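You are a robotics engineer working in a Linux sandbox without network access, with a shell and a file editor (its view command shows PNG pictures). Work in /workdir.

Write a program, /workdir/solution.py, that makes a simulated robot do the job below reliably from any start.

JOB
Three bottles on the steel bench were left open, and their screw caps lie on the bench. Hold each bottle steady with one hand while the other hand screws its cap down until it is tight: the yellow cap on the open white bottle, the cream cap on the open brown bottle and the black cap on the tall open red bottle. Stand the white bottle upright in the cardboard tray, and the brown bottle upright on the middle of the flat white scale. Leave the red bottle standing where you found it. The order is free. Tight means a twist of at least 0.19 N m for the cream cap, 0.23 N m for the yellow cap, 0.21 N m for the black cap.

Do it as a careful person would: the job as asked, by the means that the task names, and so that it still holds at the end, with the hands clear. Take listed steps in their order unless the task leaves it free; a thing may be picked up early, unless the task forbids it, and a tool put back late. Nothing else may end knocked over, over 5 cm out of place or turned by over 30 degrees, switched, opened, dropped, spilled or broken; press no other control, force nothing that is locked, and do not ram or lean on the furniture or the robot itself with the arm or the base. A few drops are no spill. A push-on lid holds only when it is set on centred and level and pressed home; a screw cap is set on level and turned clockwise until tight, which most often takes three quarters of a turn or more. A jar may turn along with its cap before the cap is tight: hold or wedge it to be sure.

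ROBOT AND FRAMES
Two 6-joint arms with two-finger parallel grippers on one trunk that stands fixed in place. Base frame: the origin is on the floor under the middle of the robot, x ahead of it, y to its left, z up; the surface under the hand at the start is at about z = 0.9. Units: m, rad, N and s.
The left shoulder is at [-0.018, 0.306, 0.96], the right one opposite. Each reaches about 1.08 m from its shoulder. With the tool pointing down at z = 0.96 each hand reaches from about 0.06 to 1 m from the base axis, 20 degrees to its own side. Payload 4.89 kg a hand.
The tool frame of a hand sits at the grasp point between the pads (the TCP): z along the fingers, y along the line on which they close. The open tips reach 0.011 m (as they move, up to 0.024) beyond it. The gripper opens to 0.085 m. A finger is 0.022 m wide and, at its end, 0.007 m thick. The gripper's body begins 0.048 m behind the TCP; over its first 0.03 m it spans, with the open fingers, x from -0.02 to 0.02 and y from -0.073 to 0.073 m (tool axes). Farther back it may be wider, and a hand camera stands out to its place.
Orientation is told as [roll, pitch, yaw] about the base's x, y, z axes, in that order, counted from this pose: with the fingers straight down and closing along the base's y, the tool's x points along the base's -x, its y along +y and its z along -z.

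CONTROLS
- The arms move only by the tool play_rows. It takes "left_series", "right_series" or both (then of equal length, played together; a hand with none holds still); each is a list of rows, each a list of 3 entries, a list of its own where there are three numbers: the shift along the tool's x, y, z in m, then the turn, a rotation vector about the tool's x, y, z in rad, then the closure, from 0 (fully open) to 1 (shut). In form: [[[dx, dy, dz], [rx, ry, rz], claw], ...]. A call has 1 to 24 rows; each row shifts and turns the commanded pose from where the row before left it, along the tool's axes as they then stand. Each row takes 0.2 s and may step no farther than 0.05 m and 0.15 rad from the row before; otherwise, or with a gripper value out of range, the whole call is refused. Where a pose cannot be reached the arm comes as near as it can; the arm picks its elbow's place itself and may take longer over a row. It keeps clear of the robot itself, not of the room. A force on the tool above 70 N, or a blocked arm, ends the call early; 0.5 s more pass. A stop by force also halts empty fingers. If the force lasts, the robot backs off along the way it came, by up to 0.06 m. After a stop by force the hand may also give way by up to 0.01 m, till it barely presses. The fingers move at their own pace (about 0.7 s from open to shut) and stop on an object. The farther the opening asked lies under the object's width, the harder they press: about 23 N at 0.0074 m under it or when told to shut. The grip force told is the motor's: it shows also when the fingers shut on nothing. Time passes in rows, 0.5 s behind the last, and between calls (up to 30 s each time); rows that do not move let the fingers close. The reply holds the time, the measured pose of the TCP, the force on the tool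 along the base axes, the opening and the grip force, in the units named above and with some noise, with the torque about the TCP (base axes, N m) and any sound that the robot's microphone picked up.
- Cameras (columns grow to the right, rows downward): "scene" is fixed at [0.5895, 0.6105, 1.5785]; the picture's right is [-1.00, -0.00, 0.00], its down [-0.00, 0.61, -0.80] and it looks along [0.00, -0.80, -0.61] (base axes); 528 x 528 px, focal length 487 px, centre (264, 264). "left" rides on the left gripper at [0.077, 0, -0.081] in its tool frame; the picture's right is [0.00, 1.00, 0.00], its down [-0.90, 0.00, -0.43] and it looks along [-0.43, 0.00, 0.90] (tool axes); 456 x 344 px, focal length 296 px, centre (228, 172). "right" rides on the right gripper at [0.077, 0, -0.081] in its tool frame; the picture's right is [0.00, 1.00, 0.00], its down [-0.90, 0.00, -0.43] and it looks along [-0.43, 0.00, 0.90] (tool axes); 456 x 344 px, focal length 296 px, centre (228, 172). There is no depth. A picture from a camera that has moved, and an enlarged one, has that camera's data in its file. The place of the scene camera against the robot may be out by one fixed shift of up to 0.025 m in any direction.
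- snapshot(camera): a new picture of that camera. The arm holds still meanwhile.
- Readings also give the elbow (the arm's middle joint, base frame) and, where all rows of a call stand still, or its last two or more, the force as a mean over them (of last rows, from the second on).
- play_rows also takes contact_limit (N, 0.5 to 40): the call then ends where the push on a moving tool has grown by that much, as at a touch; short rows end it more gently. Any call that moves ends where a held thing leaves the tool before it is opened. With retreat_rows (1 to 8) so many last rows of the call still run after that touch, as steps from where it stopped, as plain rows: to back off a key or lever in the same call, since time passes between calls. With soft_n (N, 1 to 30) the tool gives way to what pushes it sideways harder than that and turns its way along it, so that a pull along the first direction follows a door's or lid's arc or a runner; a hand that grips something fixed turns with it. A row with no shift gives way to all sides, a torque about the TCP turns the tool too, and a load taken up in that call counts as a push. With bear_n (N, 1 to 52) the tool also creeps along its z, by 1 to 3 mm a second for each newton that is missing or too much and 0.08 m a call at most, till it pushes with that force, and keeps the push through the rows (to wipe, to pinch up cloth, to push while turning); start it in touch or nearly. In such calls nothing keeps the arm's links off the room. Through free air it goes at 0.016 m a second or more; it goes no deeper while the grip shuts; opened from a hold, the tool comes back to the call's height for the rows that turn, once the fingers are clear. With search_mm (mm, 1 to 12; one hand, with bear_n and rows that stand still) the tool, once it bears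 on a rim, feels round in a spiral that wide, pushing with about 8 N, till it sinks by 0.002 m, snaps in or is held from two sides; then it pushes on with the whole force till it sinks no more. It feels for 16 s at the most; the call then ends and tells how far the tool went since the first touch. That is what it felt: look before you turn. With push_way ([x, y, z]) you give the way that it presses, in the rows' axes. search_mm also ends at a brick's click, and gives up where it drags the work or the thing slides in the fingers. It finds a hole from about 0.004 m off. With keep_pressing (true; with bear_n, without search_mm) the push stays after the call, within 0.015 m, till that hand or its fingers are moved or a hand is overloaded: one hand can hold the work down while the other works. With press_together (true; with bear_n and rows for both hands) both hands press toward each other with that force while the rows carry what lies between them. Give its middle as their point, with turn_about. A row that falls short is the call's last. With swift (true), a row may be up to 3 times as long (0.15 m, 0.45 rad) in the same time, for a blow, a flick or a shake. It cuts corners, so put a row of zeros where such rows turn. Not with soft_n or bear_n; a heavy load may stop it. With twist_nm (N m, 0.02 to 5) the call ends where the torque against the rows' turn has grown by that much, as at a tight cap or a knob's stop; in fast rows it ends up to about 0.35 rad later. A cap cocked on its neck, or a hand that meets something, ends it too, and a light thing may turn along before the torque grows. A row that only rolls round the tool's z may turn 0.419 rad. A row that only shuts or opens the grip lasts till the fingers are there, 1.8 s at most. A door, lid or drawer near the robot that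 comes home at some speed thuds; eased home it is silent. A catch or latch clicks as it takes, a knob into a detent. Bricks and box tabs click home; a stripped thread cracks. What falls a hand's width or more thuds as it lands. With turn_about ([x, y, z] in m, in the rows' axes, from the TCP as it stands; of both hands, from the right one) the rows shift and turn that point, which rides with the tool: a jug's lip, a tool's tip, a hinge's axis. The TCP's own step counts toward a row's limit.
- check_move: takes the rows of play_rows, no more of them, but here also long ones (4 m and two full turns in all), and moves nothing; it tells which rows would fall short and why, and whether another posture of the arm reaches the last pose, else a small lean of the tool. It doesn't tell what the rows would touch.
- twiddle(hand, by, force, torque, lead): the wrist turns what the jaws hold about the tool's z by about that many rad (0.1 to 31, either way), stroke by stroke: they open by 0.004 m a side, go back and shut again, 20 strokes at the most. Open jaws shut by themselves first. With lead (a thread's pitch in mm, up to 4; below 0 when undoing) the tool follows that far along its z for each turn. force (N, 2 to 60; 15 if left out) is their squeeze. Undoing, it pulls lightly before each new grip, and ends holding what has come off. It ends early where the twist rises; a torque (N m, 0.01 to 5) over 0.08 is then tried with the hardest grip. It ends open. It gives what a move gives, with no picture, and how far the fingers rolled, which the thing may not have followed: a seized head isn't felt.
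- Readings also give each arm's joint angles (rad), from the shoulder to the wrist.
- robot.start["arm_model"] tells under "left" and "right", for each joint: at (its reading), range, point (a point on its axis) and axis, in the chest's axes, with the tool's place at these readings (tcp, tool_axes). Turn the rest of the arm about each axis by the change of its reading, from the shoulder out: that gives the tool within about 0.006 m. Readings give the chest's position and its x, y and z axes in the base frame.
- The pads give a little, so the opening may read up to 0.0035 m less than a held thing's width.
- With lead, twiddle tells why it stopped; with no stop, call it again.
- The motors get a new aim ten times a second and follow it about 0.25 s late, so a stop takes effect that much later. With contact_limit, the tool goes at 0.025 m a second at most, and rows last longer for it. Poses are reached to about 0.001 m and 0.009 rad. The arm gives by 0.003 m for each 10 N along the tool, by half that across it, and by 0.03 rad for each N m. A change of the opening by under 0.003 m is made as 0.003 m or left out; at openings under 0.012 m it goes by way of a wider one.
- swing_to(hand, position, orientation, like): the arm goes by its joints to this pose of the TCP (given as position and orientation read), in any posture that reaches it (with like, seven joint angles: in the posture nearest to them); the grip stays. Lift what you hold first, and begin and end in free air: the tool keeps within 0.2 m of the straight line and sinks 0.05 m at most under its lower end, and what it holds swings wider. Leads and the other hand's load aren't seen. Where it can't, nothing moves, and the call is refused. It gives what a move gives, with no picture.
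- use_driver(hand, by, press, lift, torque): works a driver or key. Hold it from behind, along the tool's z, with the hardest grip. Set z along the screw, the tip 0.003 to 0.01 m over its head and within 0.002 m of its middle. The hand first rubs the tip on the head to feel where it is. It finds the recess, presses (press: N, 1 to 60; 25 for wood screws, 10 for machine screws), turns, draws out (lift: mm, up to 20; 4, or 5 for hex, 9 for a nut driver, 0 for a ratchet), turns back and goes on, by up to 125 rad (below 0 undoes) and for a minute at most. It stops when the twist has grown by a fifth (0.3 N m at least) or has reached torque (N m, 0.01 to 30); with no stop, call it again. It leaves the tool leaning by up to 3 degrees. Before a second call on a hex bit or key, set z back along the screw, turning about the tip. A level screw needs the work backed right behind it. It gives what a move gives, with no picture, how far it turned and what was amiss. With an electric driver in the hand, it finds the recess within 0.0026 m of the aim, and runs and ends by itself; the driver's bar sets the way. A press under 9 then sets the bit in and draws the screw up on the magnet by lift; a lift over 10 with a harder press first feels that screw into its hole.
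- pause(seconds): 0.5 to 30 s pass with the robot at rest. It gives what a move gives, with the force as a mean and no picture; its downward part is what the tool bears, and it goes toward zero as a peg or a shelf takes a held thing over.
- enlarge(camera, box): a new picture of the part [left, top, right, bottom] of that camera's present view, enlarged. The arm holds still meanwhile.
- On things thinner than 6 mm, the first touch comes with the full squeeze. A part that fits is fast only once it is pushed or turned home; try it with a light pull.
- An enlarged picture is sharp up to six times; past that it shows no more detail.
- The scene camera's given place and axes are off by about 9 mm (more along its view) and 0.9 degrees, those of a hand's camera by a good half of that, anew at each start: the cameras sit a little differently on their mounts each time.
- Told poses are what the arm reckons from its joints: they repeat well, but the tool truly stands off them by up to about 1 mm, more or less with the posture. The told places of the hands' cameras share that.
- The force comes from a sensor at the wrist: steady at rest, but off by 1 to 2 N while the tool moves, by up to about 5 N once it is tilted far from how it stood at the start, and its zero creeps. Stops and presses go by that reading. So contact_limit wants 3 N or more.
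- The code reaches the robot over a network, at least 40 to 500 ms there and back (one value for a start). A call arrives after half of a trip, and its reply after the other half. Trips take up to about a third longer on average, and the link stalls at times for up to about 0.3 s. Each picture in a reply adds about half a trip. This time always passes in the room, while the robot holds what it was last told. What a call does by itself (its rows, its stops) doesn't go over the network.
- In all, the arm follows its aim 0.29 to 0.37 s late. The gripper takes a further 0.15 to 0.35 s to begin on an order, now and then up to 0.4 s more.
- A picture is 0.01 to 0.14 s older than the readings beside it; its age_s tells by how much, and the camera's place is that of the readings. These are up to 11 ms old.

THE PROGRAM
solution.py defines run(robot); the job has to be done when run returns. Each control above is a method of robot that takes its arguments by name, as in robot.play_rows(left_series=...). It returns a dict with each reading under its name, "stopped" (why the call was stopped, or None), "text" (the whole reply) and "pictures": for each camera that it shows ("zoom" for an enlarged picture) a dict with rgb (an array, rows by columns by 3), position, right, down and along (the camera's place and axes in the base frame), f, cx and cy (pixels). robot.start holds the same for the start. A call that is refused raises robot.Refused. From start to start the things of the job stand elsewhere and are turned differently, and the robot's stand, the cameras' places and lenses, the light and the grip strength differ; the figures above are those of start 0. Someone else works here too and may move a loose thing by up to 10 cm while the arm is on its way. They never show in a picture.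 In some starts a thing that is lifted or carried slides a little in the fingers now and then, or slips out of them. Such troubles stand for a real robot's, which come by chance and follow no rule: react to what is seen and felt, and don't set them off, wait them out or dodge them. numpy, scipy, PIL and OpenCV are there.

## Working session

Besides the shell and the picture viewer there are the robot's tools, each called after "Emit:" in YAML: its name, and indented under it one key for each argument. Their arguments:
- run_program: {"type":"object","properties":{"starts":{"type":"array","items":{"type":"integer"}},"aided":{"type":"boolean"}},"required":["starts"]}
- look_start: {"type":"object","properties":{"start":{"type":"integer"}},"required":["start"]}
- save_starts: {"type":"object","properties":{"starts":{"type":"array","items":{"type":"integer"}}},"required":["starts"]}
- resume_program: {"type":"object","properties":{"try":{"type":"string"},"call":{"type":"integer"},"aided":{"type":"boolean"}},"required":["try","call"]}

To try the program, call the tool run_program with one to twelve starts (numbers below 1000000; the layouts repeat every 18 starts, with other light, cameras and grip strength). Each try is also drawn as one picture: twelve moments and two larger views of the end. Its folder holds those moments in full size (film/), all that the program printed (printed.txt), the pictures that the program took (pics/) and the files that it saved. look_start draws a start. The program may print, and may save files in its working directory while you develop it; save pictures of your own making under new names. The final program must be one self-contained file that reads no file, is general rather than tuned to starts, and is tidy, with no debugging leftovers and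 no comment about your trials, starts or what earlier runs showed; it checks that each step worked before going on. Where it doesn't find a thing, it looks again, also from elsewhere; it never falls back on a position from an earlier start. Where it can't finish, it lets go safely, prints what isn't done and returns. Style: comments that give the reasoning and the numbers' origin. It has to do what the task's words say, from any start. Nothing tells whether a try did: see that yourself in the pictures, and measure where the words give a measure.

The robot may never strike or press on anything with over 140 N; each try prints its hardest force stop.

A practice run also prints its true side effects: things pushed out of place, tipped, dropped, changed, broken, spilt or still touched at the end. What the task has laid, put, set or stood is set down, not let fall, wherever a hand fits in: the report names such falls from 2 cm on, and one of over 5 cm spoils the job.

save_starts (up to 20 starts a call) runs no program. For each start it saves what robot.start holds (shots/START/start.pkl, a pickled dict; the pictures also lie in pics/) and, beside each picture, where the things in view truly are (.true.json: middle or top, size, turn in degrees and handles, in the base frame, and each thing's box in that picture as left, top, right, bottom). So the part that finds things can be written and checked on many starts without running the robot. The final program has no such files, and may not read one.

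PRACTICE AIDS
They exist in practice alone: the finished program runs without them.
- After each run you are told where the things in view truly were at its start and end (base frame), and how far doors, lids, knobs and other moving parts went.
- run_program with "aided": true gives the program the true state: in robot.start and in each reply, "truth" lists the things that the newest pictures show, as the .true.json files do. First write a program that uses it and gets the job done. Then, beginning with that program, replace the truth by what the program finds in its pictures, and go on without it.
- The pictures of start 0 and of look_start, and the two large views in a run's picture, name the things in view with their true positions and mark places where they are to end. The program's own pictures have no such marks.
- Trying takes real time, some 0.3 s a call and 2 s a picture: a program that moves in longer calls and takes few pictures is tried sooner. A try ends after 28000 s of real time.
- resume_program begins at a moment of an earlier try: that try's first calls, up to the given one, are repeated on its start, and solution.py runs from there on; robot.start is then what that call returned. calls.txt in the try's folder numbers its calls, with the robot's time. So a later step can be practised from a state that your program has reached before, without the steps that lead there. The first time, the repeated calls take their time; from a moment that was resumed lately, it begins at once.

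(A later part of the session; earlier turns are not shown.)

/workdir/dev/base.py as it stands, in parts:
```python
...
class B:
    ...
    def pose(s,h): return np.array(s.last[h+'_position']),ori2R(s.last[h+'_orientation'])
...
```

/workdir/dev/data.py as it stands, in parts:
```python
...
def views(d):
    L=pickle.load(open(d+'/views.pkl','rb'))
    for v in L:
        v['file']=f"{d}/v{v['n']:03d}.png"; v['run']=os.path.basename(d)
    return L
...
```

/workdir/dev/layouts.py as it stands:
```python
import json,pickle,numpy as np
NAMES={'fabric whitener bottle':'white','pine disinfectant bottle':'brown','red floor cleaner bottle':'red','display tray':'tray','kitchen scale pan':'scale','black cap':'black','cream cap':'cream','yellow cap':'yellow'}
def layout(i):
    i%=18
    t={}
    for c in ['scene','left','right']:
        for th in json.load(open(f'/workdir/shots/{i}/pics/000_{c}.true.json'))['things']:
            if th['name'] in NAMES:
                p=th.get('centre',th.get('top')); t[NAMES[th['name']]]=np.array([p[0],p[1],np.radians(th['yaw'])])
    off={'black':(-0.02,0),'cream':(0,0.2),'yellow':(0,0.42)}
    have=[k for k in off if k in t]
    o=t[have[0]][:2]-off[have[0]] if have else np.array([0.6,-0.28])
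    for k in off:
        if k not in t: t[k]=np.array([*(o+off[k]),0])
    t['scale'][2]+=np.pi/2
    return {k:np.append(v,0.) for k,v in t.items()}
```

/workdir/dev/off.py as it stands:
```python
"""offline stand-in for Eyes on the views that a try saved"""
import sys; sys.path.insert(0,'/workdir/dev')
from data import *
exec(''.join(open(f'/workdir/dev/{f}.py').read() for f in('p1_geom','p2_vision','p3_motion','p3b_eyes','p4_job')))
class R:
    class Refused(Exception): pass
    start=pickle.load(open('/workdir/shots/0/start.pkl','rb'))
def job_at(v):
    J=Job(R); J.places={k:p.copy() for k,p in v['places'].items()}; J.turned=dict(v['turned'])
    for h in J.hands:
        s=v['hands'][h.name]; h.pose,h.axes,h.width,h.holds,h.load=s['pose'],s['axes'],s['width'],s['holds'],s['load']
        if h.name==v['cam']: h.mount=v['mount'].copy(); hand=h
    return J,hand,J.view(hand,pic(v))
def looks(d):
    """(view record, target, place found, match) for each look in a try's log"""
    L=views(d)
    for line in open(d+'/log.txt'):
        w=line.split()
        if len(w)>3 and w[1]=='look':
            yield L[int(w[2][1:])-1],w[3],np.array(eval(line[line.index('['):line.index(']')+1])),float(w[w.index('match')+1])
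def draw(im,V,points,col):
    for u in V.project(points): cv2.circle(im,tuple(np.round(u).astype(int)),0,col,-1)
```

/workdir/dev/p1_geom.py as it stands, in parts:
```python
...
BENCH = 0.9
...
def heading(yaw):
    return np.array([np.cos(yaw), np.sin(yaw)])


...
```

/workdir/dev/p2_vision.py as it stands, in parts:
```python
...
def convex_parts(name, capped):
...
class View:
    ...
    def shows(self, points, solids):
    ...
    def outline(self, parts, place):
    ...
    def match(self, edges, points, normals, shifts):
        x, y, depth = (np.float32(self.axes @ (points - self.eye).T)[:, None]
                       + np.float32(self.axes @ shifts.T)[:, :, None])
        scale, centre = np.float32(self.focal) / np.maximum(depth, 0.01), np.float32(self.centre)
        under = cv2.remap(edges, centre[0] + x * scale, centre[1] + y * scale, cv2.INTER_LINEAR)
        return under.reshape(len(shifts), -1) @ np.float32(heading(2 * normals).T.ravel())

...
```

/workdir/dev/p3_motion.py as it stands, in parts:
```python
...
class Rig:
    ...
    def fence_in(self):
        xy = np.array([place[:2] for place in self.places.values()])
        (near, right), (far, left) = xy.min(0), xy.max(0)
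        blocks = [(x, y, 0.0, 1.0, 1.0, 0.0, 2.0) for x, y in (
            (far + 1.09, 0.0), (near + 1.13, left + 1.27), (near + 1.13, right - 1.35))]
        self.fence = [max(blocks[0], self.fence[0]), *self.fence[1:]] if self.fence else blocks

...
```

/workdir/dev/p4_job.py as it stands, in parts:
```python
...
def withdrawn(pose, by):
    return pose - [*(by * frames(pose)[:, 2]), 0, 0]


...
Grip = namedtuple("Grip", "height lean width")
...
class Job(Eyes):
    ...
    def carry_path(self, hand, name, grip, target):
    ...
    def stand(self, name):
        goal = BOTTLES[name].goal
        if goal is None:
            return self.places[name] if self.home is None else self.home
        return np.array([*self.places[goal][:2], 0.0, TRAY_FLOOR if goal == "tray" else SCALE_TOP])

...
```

Emit:
resume_program:
  try: "013_start107"
  call: 128
  aided: true

```text
start 107: the program crashed; ended at 313 s after 37 calls; force stops 0; side effects: pine/cap is still touched; picture: runs/016_start107/film.png
truly, at the start (base frame, m): fabric whitener bottle middle [0.592, 0.187, 0.998], turned 30.0 degrees; pine disinfectant bottle middle [0.628, 0.058, 0.992], turned 105.0 degrees; red floor cleaner bottle middle [0.653, -0.167, 1.033], turned 150.0 degrees; display tray top [0.866, 0.199, 0.904], turned 166.0 degrees; kitchen scale pan top [0.857, -0.11, 0.918], turned -90.0 degrees; yellow cap middle [0.45, 0.24, 0.911], turned -90.0 degrees; black cap middle [0.43, -0.18, 0.914], turned -90.0 degrees; cream cap middle [0.45, 0.02, 0.909], turned -90.0 degrees
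truly, at the end (base frame, m): fabric whitener bottle middle [0.867, 0.195, 1.002], turned 41.0 degrees; pine disinfectant bottle middle [0.834, -0.084, 1.04], turned 97.0 degrees; red floor cleaner bottle middle [0.653, -0.167, 1.033], turned 150.0 degrees; kitchen scale pan top [0.857, -0.11, 0.918], turned -90.0 degrees; cream cap middle [0.848, -0.092, 1.126], turned -35.0 degrees; price checker switch middle [1.047, -0.195, 1.12], turned to -8.0 degrees (shut 8.0, open -8.0); kitchen scale middle [0.839, -0.11, 0.909], turned -90.0 degrees; kitchen scale tare button middle [0.753, -0.165, 0.919], slid to -0.0 (shut 0.0, open 0.002); yellow cap middle [0.867, 0.195, 1.094], turned -19.0 degrees; cardboard display tray middle [0.874, 0.198, 0.927], turned 166.0 degrees; microfibre cloth middle [0.71, -0.407, 0.903], its own corners [[0.599, -0.293, 0.903], [0.594, -0.51, 0.904], [0.814, -0.517, 0.903], [0.819, -0.299, 0.904]], 100% lying open
truly, parts that move: kitchen scale tare button slides from 0 (shut) to 2 (open) mm: -0 at the start, -0 to -0 on the way, -0 at the end; price checker switch turns from 8 (shut) to -8 (open) degrees: -8 at the start, -8 to -8 on the way, -8 at the end
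50 [0.05152288] [0.05152288]
70 [0.05091674] [0.04922493]
78 [0.03231278] [0.01649171]
85 [0.00278162] [-0.00970679]
brown70 v1 [0.8597, -0.1039, 1.0729, -0.9648, 1.218] 0.0673 {'centre': [0.856, -0.101, 1.041], 'yaw': 96.0, 'tilt': 19, 'foot_top_z': [0.938, 1.143]}
brown79 v2 [0.8599, -0.1035, 1.0737, -0.9715, 1.3821] 0.0673 {'centre': [0.86, -0.105, 1.041], 'yaw': 96.0, 'tilt': 10, 'foot_top_z': [0.942, 1.14]}
stopped in row 10 (left hand): the force on the tool changed by as much as was asked; the commanded pose now lies on the row's line, as far along as the tool got [ 0.8598     -0.1033      1.0463     -0.97152351  1.38607319]
released v3 [0.8172, -0.0421, 1.0562, -0.9697, 1.386] 0.085 {'centre': [0.851, -0.093, 1.01], 'yaw': 97.0, 'tilt': 0, 'foot_top_z': [0.918, 1.103]}
room 0.06517203497472311
brown 0.112 0 v5 [0.851, -0.091, 1.0595, -0.4314, 0.957] 0.0677 {'centre': [0.852, -0.093, 1.04], 'yaw': 97.0, 'tilt': 0, 'foot_top_z': [0.947, 1.132]}
brown 0.112 8 v6 [0.8494, -0.0912, 1.0605, -0.4317, 1.098] 0.0677 {'centre': [0.853, -0.094, 1.041], 'yaw': 97.0, 'tilt': 8, 'foot_top_z': [0.943, 1.139]}
brown 0.112 -16 v7 [0.8493, -0.0913, 1.0597, -0.431, 0.682] 0.0677 {'centre': [0.845, -0.091, 1.04], 'yaw': 96.0, 'tilt': 16, 'foot_top_z': [0.939, 1.142]}
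room 0.06845158720674181
brown 0.178 0 v9 [0.8438, -0.0876, 1.1467, -0.4313, 0.609] 0.0299 {'centre': [0.852, -0.094, 1.041], 'yaw': 97.0, 'tilt': 0, 'foot_top_z': [0.948, 1.133]}
brown 0.178 8 v10 [0.8438, -0.0874, 1.1471, -0.4323, 0.744] 0.0299 {'centre': [0.865, -0.099, 1.043], 'yaw': 97.0, 'tilt': 7, 'foot_top_z': [0.946, 1.141]}
Traceback (most recent call last):
  File "solution.py", line 1336, in run
    job.move(hand, up + [0, 0, 0, 0, np.radians(d)], step=0.02, turn=0.1); see(f"{name} {h} {d}", name)
    ~~~~~~~~^^^^^^^^^^^^^^^^^^^^^^^^^^^^^^^^^^^^^^^^^^^^^^^^^^^^^^^^^^^^^
  File "solution.py", line 513, in move
    raise Setback(f"the {hand.name} hand fell short ({stopped})")
<run_path>.Setback: the left hand fell short (None)
```

```bash
cd /workdir/dev; cat > tiltfit.py <<'EOF'
from off import *
import time
def tipped(points, tilt, pivot):
    cos, sin = heading(tilt)
    return (points - [0, 0, pivot]) @ np.array([[cos, 0, -sin], [0, 1, 0], [sin, 0, cos]])
ims=[]
for d in ('015_start107','016_start107'):
    for v in views('/workdir/runs/'+d):
        J,h,V=job_at(v)
        if h.width>0.08 or 0.04<h.width<0.06: continue
        cap=h.width<0.05; height,depth=(0.178+0.006,0.0185) if cap else (0.111,0.0035)
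        t0=time.time()
        x,y,z=withdrawn(h.pose,-depth)[:3]; place=np.array([x,y,h.pose[3],z-BENCH]); parts=convex_parts('brown',True)
        shifts=np.array([[0,u,w] for u in(-0.001,0,0.001) for w in (-0.002,0,0.002)])@h.axes.T
        res={}
        for tilt in range(-40,41,2):
            for slide in ((0,) if cap else (0,0.01,0.02,0.03)):
                P,Nn=V.outline([tipped(p,np.radians(tilt),height+slide) for p in parts],place); s=V.shows(P,[])
                res[tilt,slide]=(V.match(V.edges,P[s],Nn[s],shifts).max()/(s.sum()+10),P[s])
        k=max(res,key=lambda k:res[k][0]); rival=max((q for q in res if abs(q[0]-k[0])>6),key=lambda q:res[q][0])
        print(d,v['n'],'true',v['raw']['brown']['tilt'],'fit',k,round(res[k][0],2),len(res[k][1]),'rival',rival,round(res[rival][0],2),round(time.time()-t0,2))
        im=cv2.imread(v['file']); draw(im,V,res[k][1],(0,255,0)); ims.append(cv2.dilate(im,np.ones((1,1))))
while len(ims)%4: ims.append(ims[0]*0)
cv2.imwrite('t.png',np.vstack([np.hstack(ims[i:i+4]) for i in range(0,len(ims),4)]))
EOF
python3 tiltfit.py
```

```text
015_start107 1 true 26 fit (26, 0.02) 0.35 44 rival (18, 0.02) 0.19 0.86
015_start107 2 true 26 fit (26, 0.01) 0.3 43 rival (18, 0.02) 0.2 0.85
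015_start107 3 true 26 fit (28, 0.01) 0.35 42 rival (20, 0.02) 0.25 0.68
015_start107 4 true 26 fit (26, 0.02) 0.29 45 rival (18, 0.02) 0.22 0.68
015_start107 5 true 26 fit (26, 0.01) 0.32 43 rival (16, 0.02) 0.2 0.65
015_start107 6 true 26 fit (26, 0.02) 0.33 45 rival (10, 0.02) 0.22 0.66
015_start107 7 true 37 fit (38, 0.01) 0.29 43 rival (30, 0.02) 0.22 0.67
015_start107 8 true 36 fit (36, 0.03) 0.24 38 rival (26, 0.02) 0.18 0.69
016_start107 1 true 19 fit (16, 0.02) 0.28 46 rival (8, 0.02) 0.19 0.61
016_start107 2 true 10 fit (8, 0.01) 0.31 42 rival (-2, 0.02) 0.21 0.66
016_start107 5 true 0 fit (0, 0) 0.38 51 rival (-10, 0) 0.24 0.8
016_start107 6 true 8 fit (-6, 0) 0.33 48 rival (2, 0.02) 0.25 0.74
016_start107 7 true 16 fit (16, 0) 0.38 51 rival (4, 0) 0.23 0.69
016_start107 9 true 0 fit (-2, 0) 0.42 80 rival (-10, 0) 0.23 0.18
016_start107 10 true 7 fit (-10, 0) 0.39 81 rival (-2, 0) 0.24 0.19
```

View /workdir/dev/t.png

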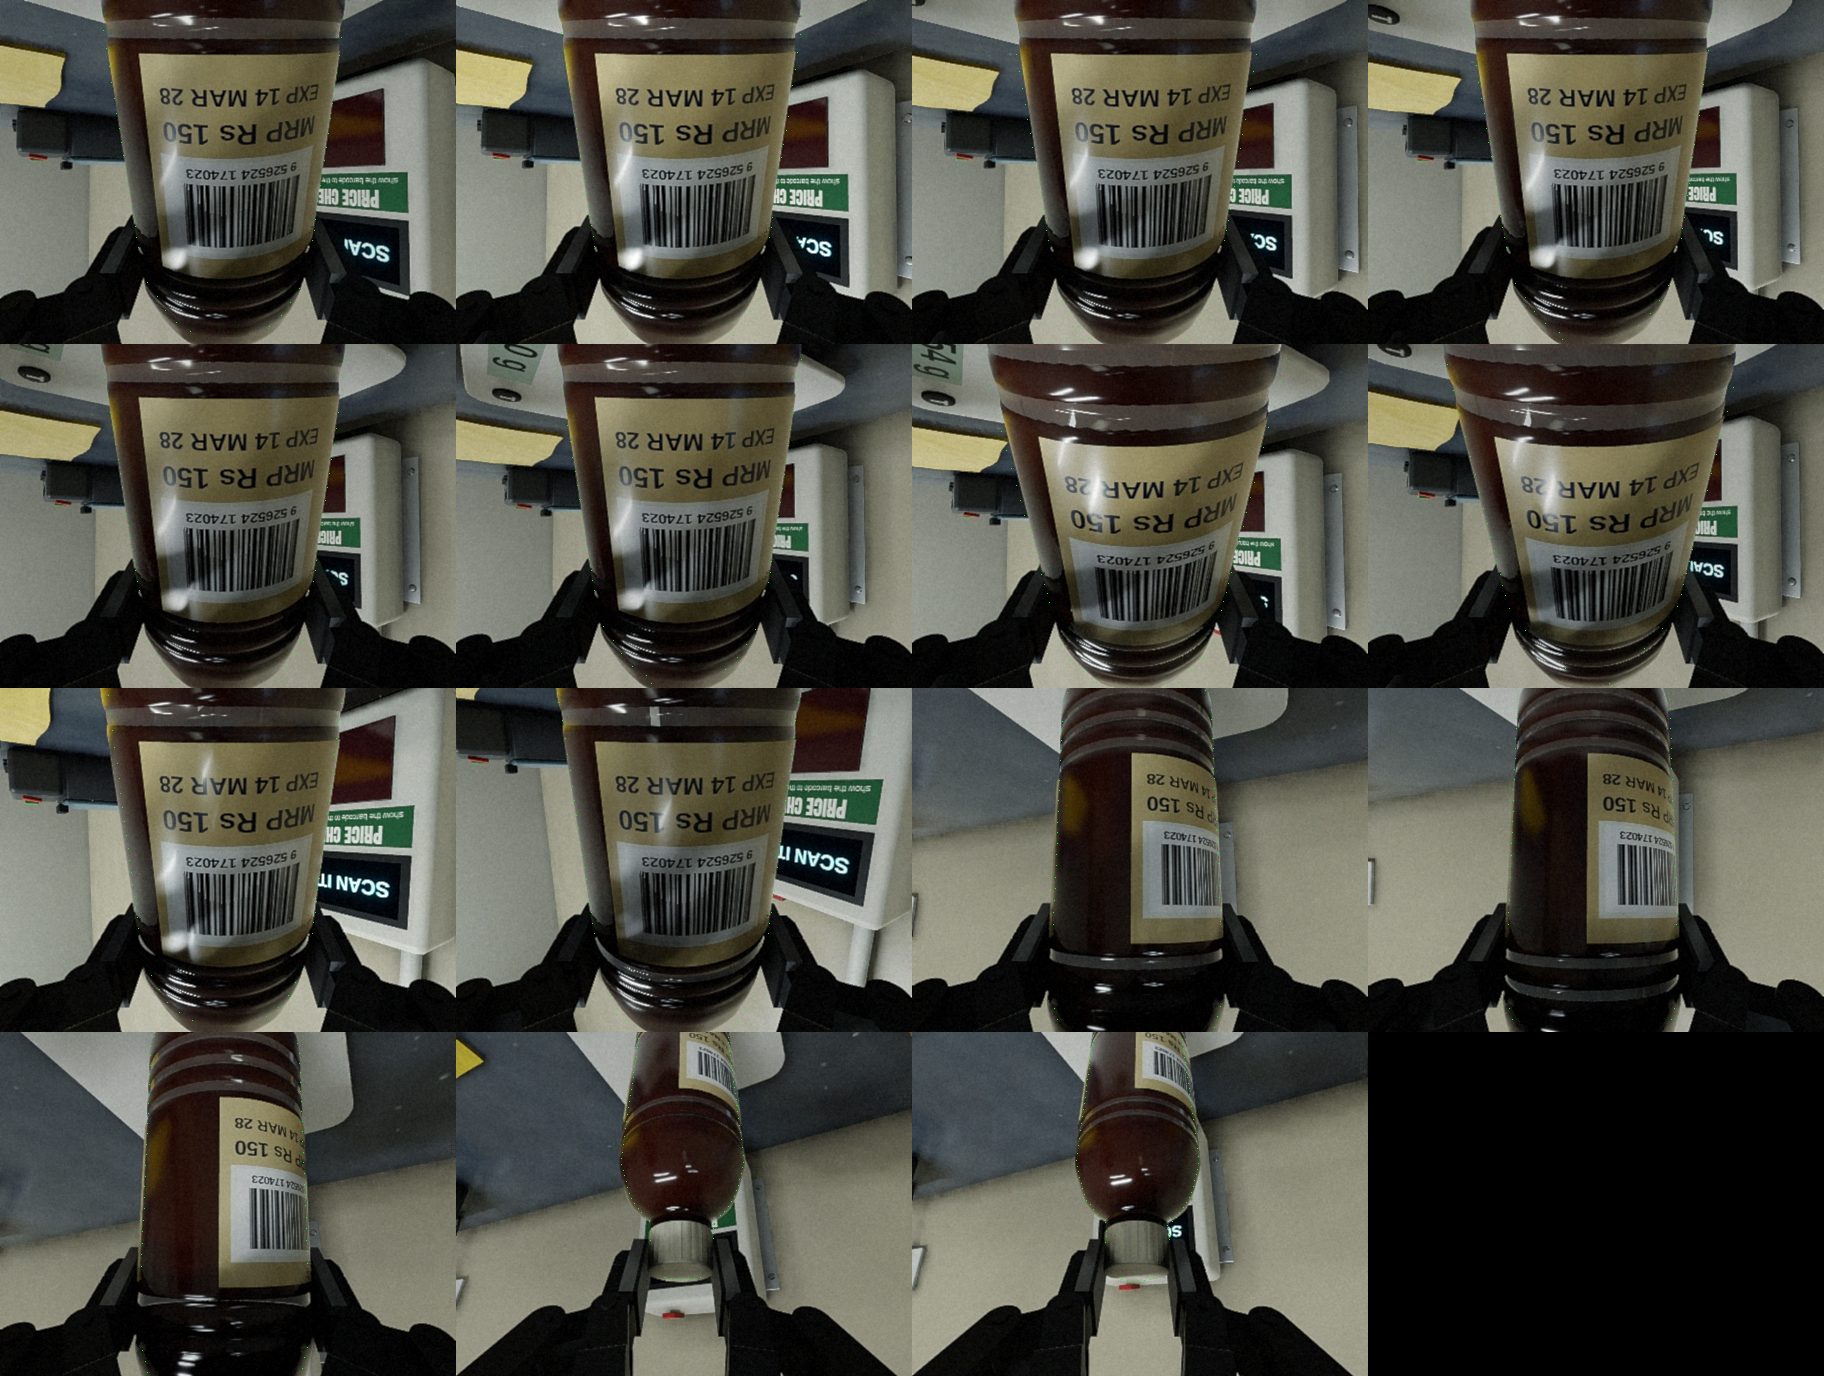

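```bash
cd /workdir/dev; cat > grips.py <<'EOF'
from off import *
from layouts import layout
for i in range(18):
    J=Job(R); J.places=layout(i); J.fence_in(); J.turned={'white':7.7,'brown':7.7}; J.tight={'white','brown'}
    for h in J.hands: h.pose=np.array([0.38,h.side*0.42,1.3,0,0])
    J.places['white']=J.stand('white'); t=J.stand('brown'); out=[]
    for g in (Grip(0.178,np.radians(35),0.03),Grip(0.12,np.radians(40),0.067),Grip(0.118,np.radians(46),0.067),Grip(0.112,np.radians(55),0.067),Grip(0.112,np.radians(63),0.067)):
        out.append(' '.join(f"{J.carry_path(h,'brown',g,t)[0]:5.1f}" for h in J.hands))
    print(i,np.round(t[:2],2),' | '.join(out))
EOF
python3 grips.py
```

```text
0 [ 0.9  -0.26]   inf   0.2 |   inf   0.8 |   inf   0.4 |   inf   0.6 |   2.4   inf
1 [ 0.96 -0.26]   inf   0.3 |   inf   6.5 |   inf   inf |   inf   inf |   inf   inf
2 [ 0.83 -0.26]   inf   0.2 |   3.3   1.3 |   0.2   2.3 |   0.2   3.1 |   0.2   inf
3 [ 0.91 -0.16]   inf   0.3 |   4.0   inf |   0.3   inf |   0.3   inf |   0.3   inf
4 [ 0.93 -0.16]   inf   0.3 |   inf   inf |   2.1   inf |   0.3   4.0 |   0.3   inf
5 [ 0.81 -0.21]   0.3   0.3 |   0.3   1.1 |   0.3   2.6 |   0.3   5.3 |   0.3   inf
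6 [ 0.82 -0.11]   0.3   0.3 |   0.3   3.5 |   0.3   4.8 |   0.3   4.9 |   0.3   inf
7 [ 0.88 -0.18]   inf   0.2 |   0.2   0.2 |   0.2   0.2 |   0.2   0.3 |   0.2   2.1
8 [ 0.91 -0.26]   inf   0.3 |   inf   inf |   inf   inf |   inf   inf |   inf   inf
9 [ 0.82 -0.11]   0.3   0.4 |   0.3   inf |   0.3   8.7 |   0.3   inf |   0.4   inf
10 [ 0.86 -0.11]   0.3   0.3 |   0.3   inf |   0.3   inf |   0.3   inf |   0.3   inf
11 [ 0.98 -0.16]   inf   0.3 |   inf   inf |   inf   inf |   inf   inf |   inf   inf
12 [ 0.98 -0.26]   inf   0.4 |   inf   inf |   inf   inf |   inf   inf |   inf   inf
13 [ 0.91 -0.16]   inf   0.3 |   3.6   inf |   0.3   inf |   0.3   inf |   0.3   inf
14 [ 0.93 -0.21]   inf   0.2 |   inf   inf |   inf   inf |   inf   inf |   1.6   inf
15 [ 0.88 -0.26]   inf   0.2 |   inf   4.5 |   inf   5.3 |   2.3   4.6 |   0.4   inf
16 [ 0.78 -0.21]   0.2   0.2 |   0.3   0.5 |   0.3   1.4 |   0.2   3.8 |   0.2   inf
17 [ 0.86 -0.11]   0.3   0.3 |   0.3   inf |   0.3   inf |   0.3   inf |   0.4   inf
```

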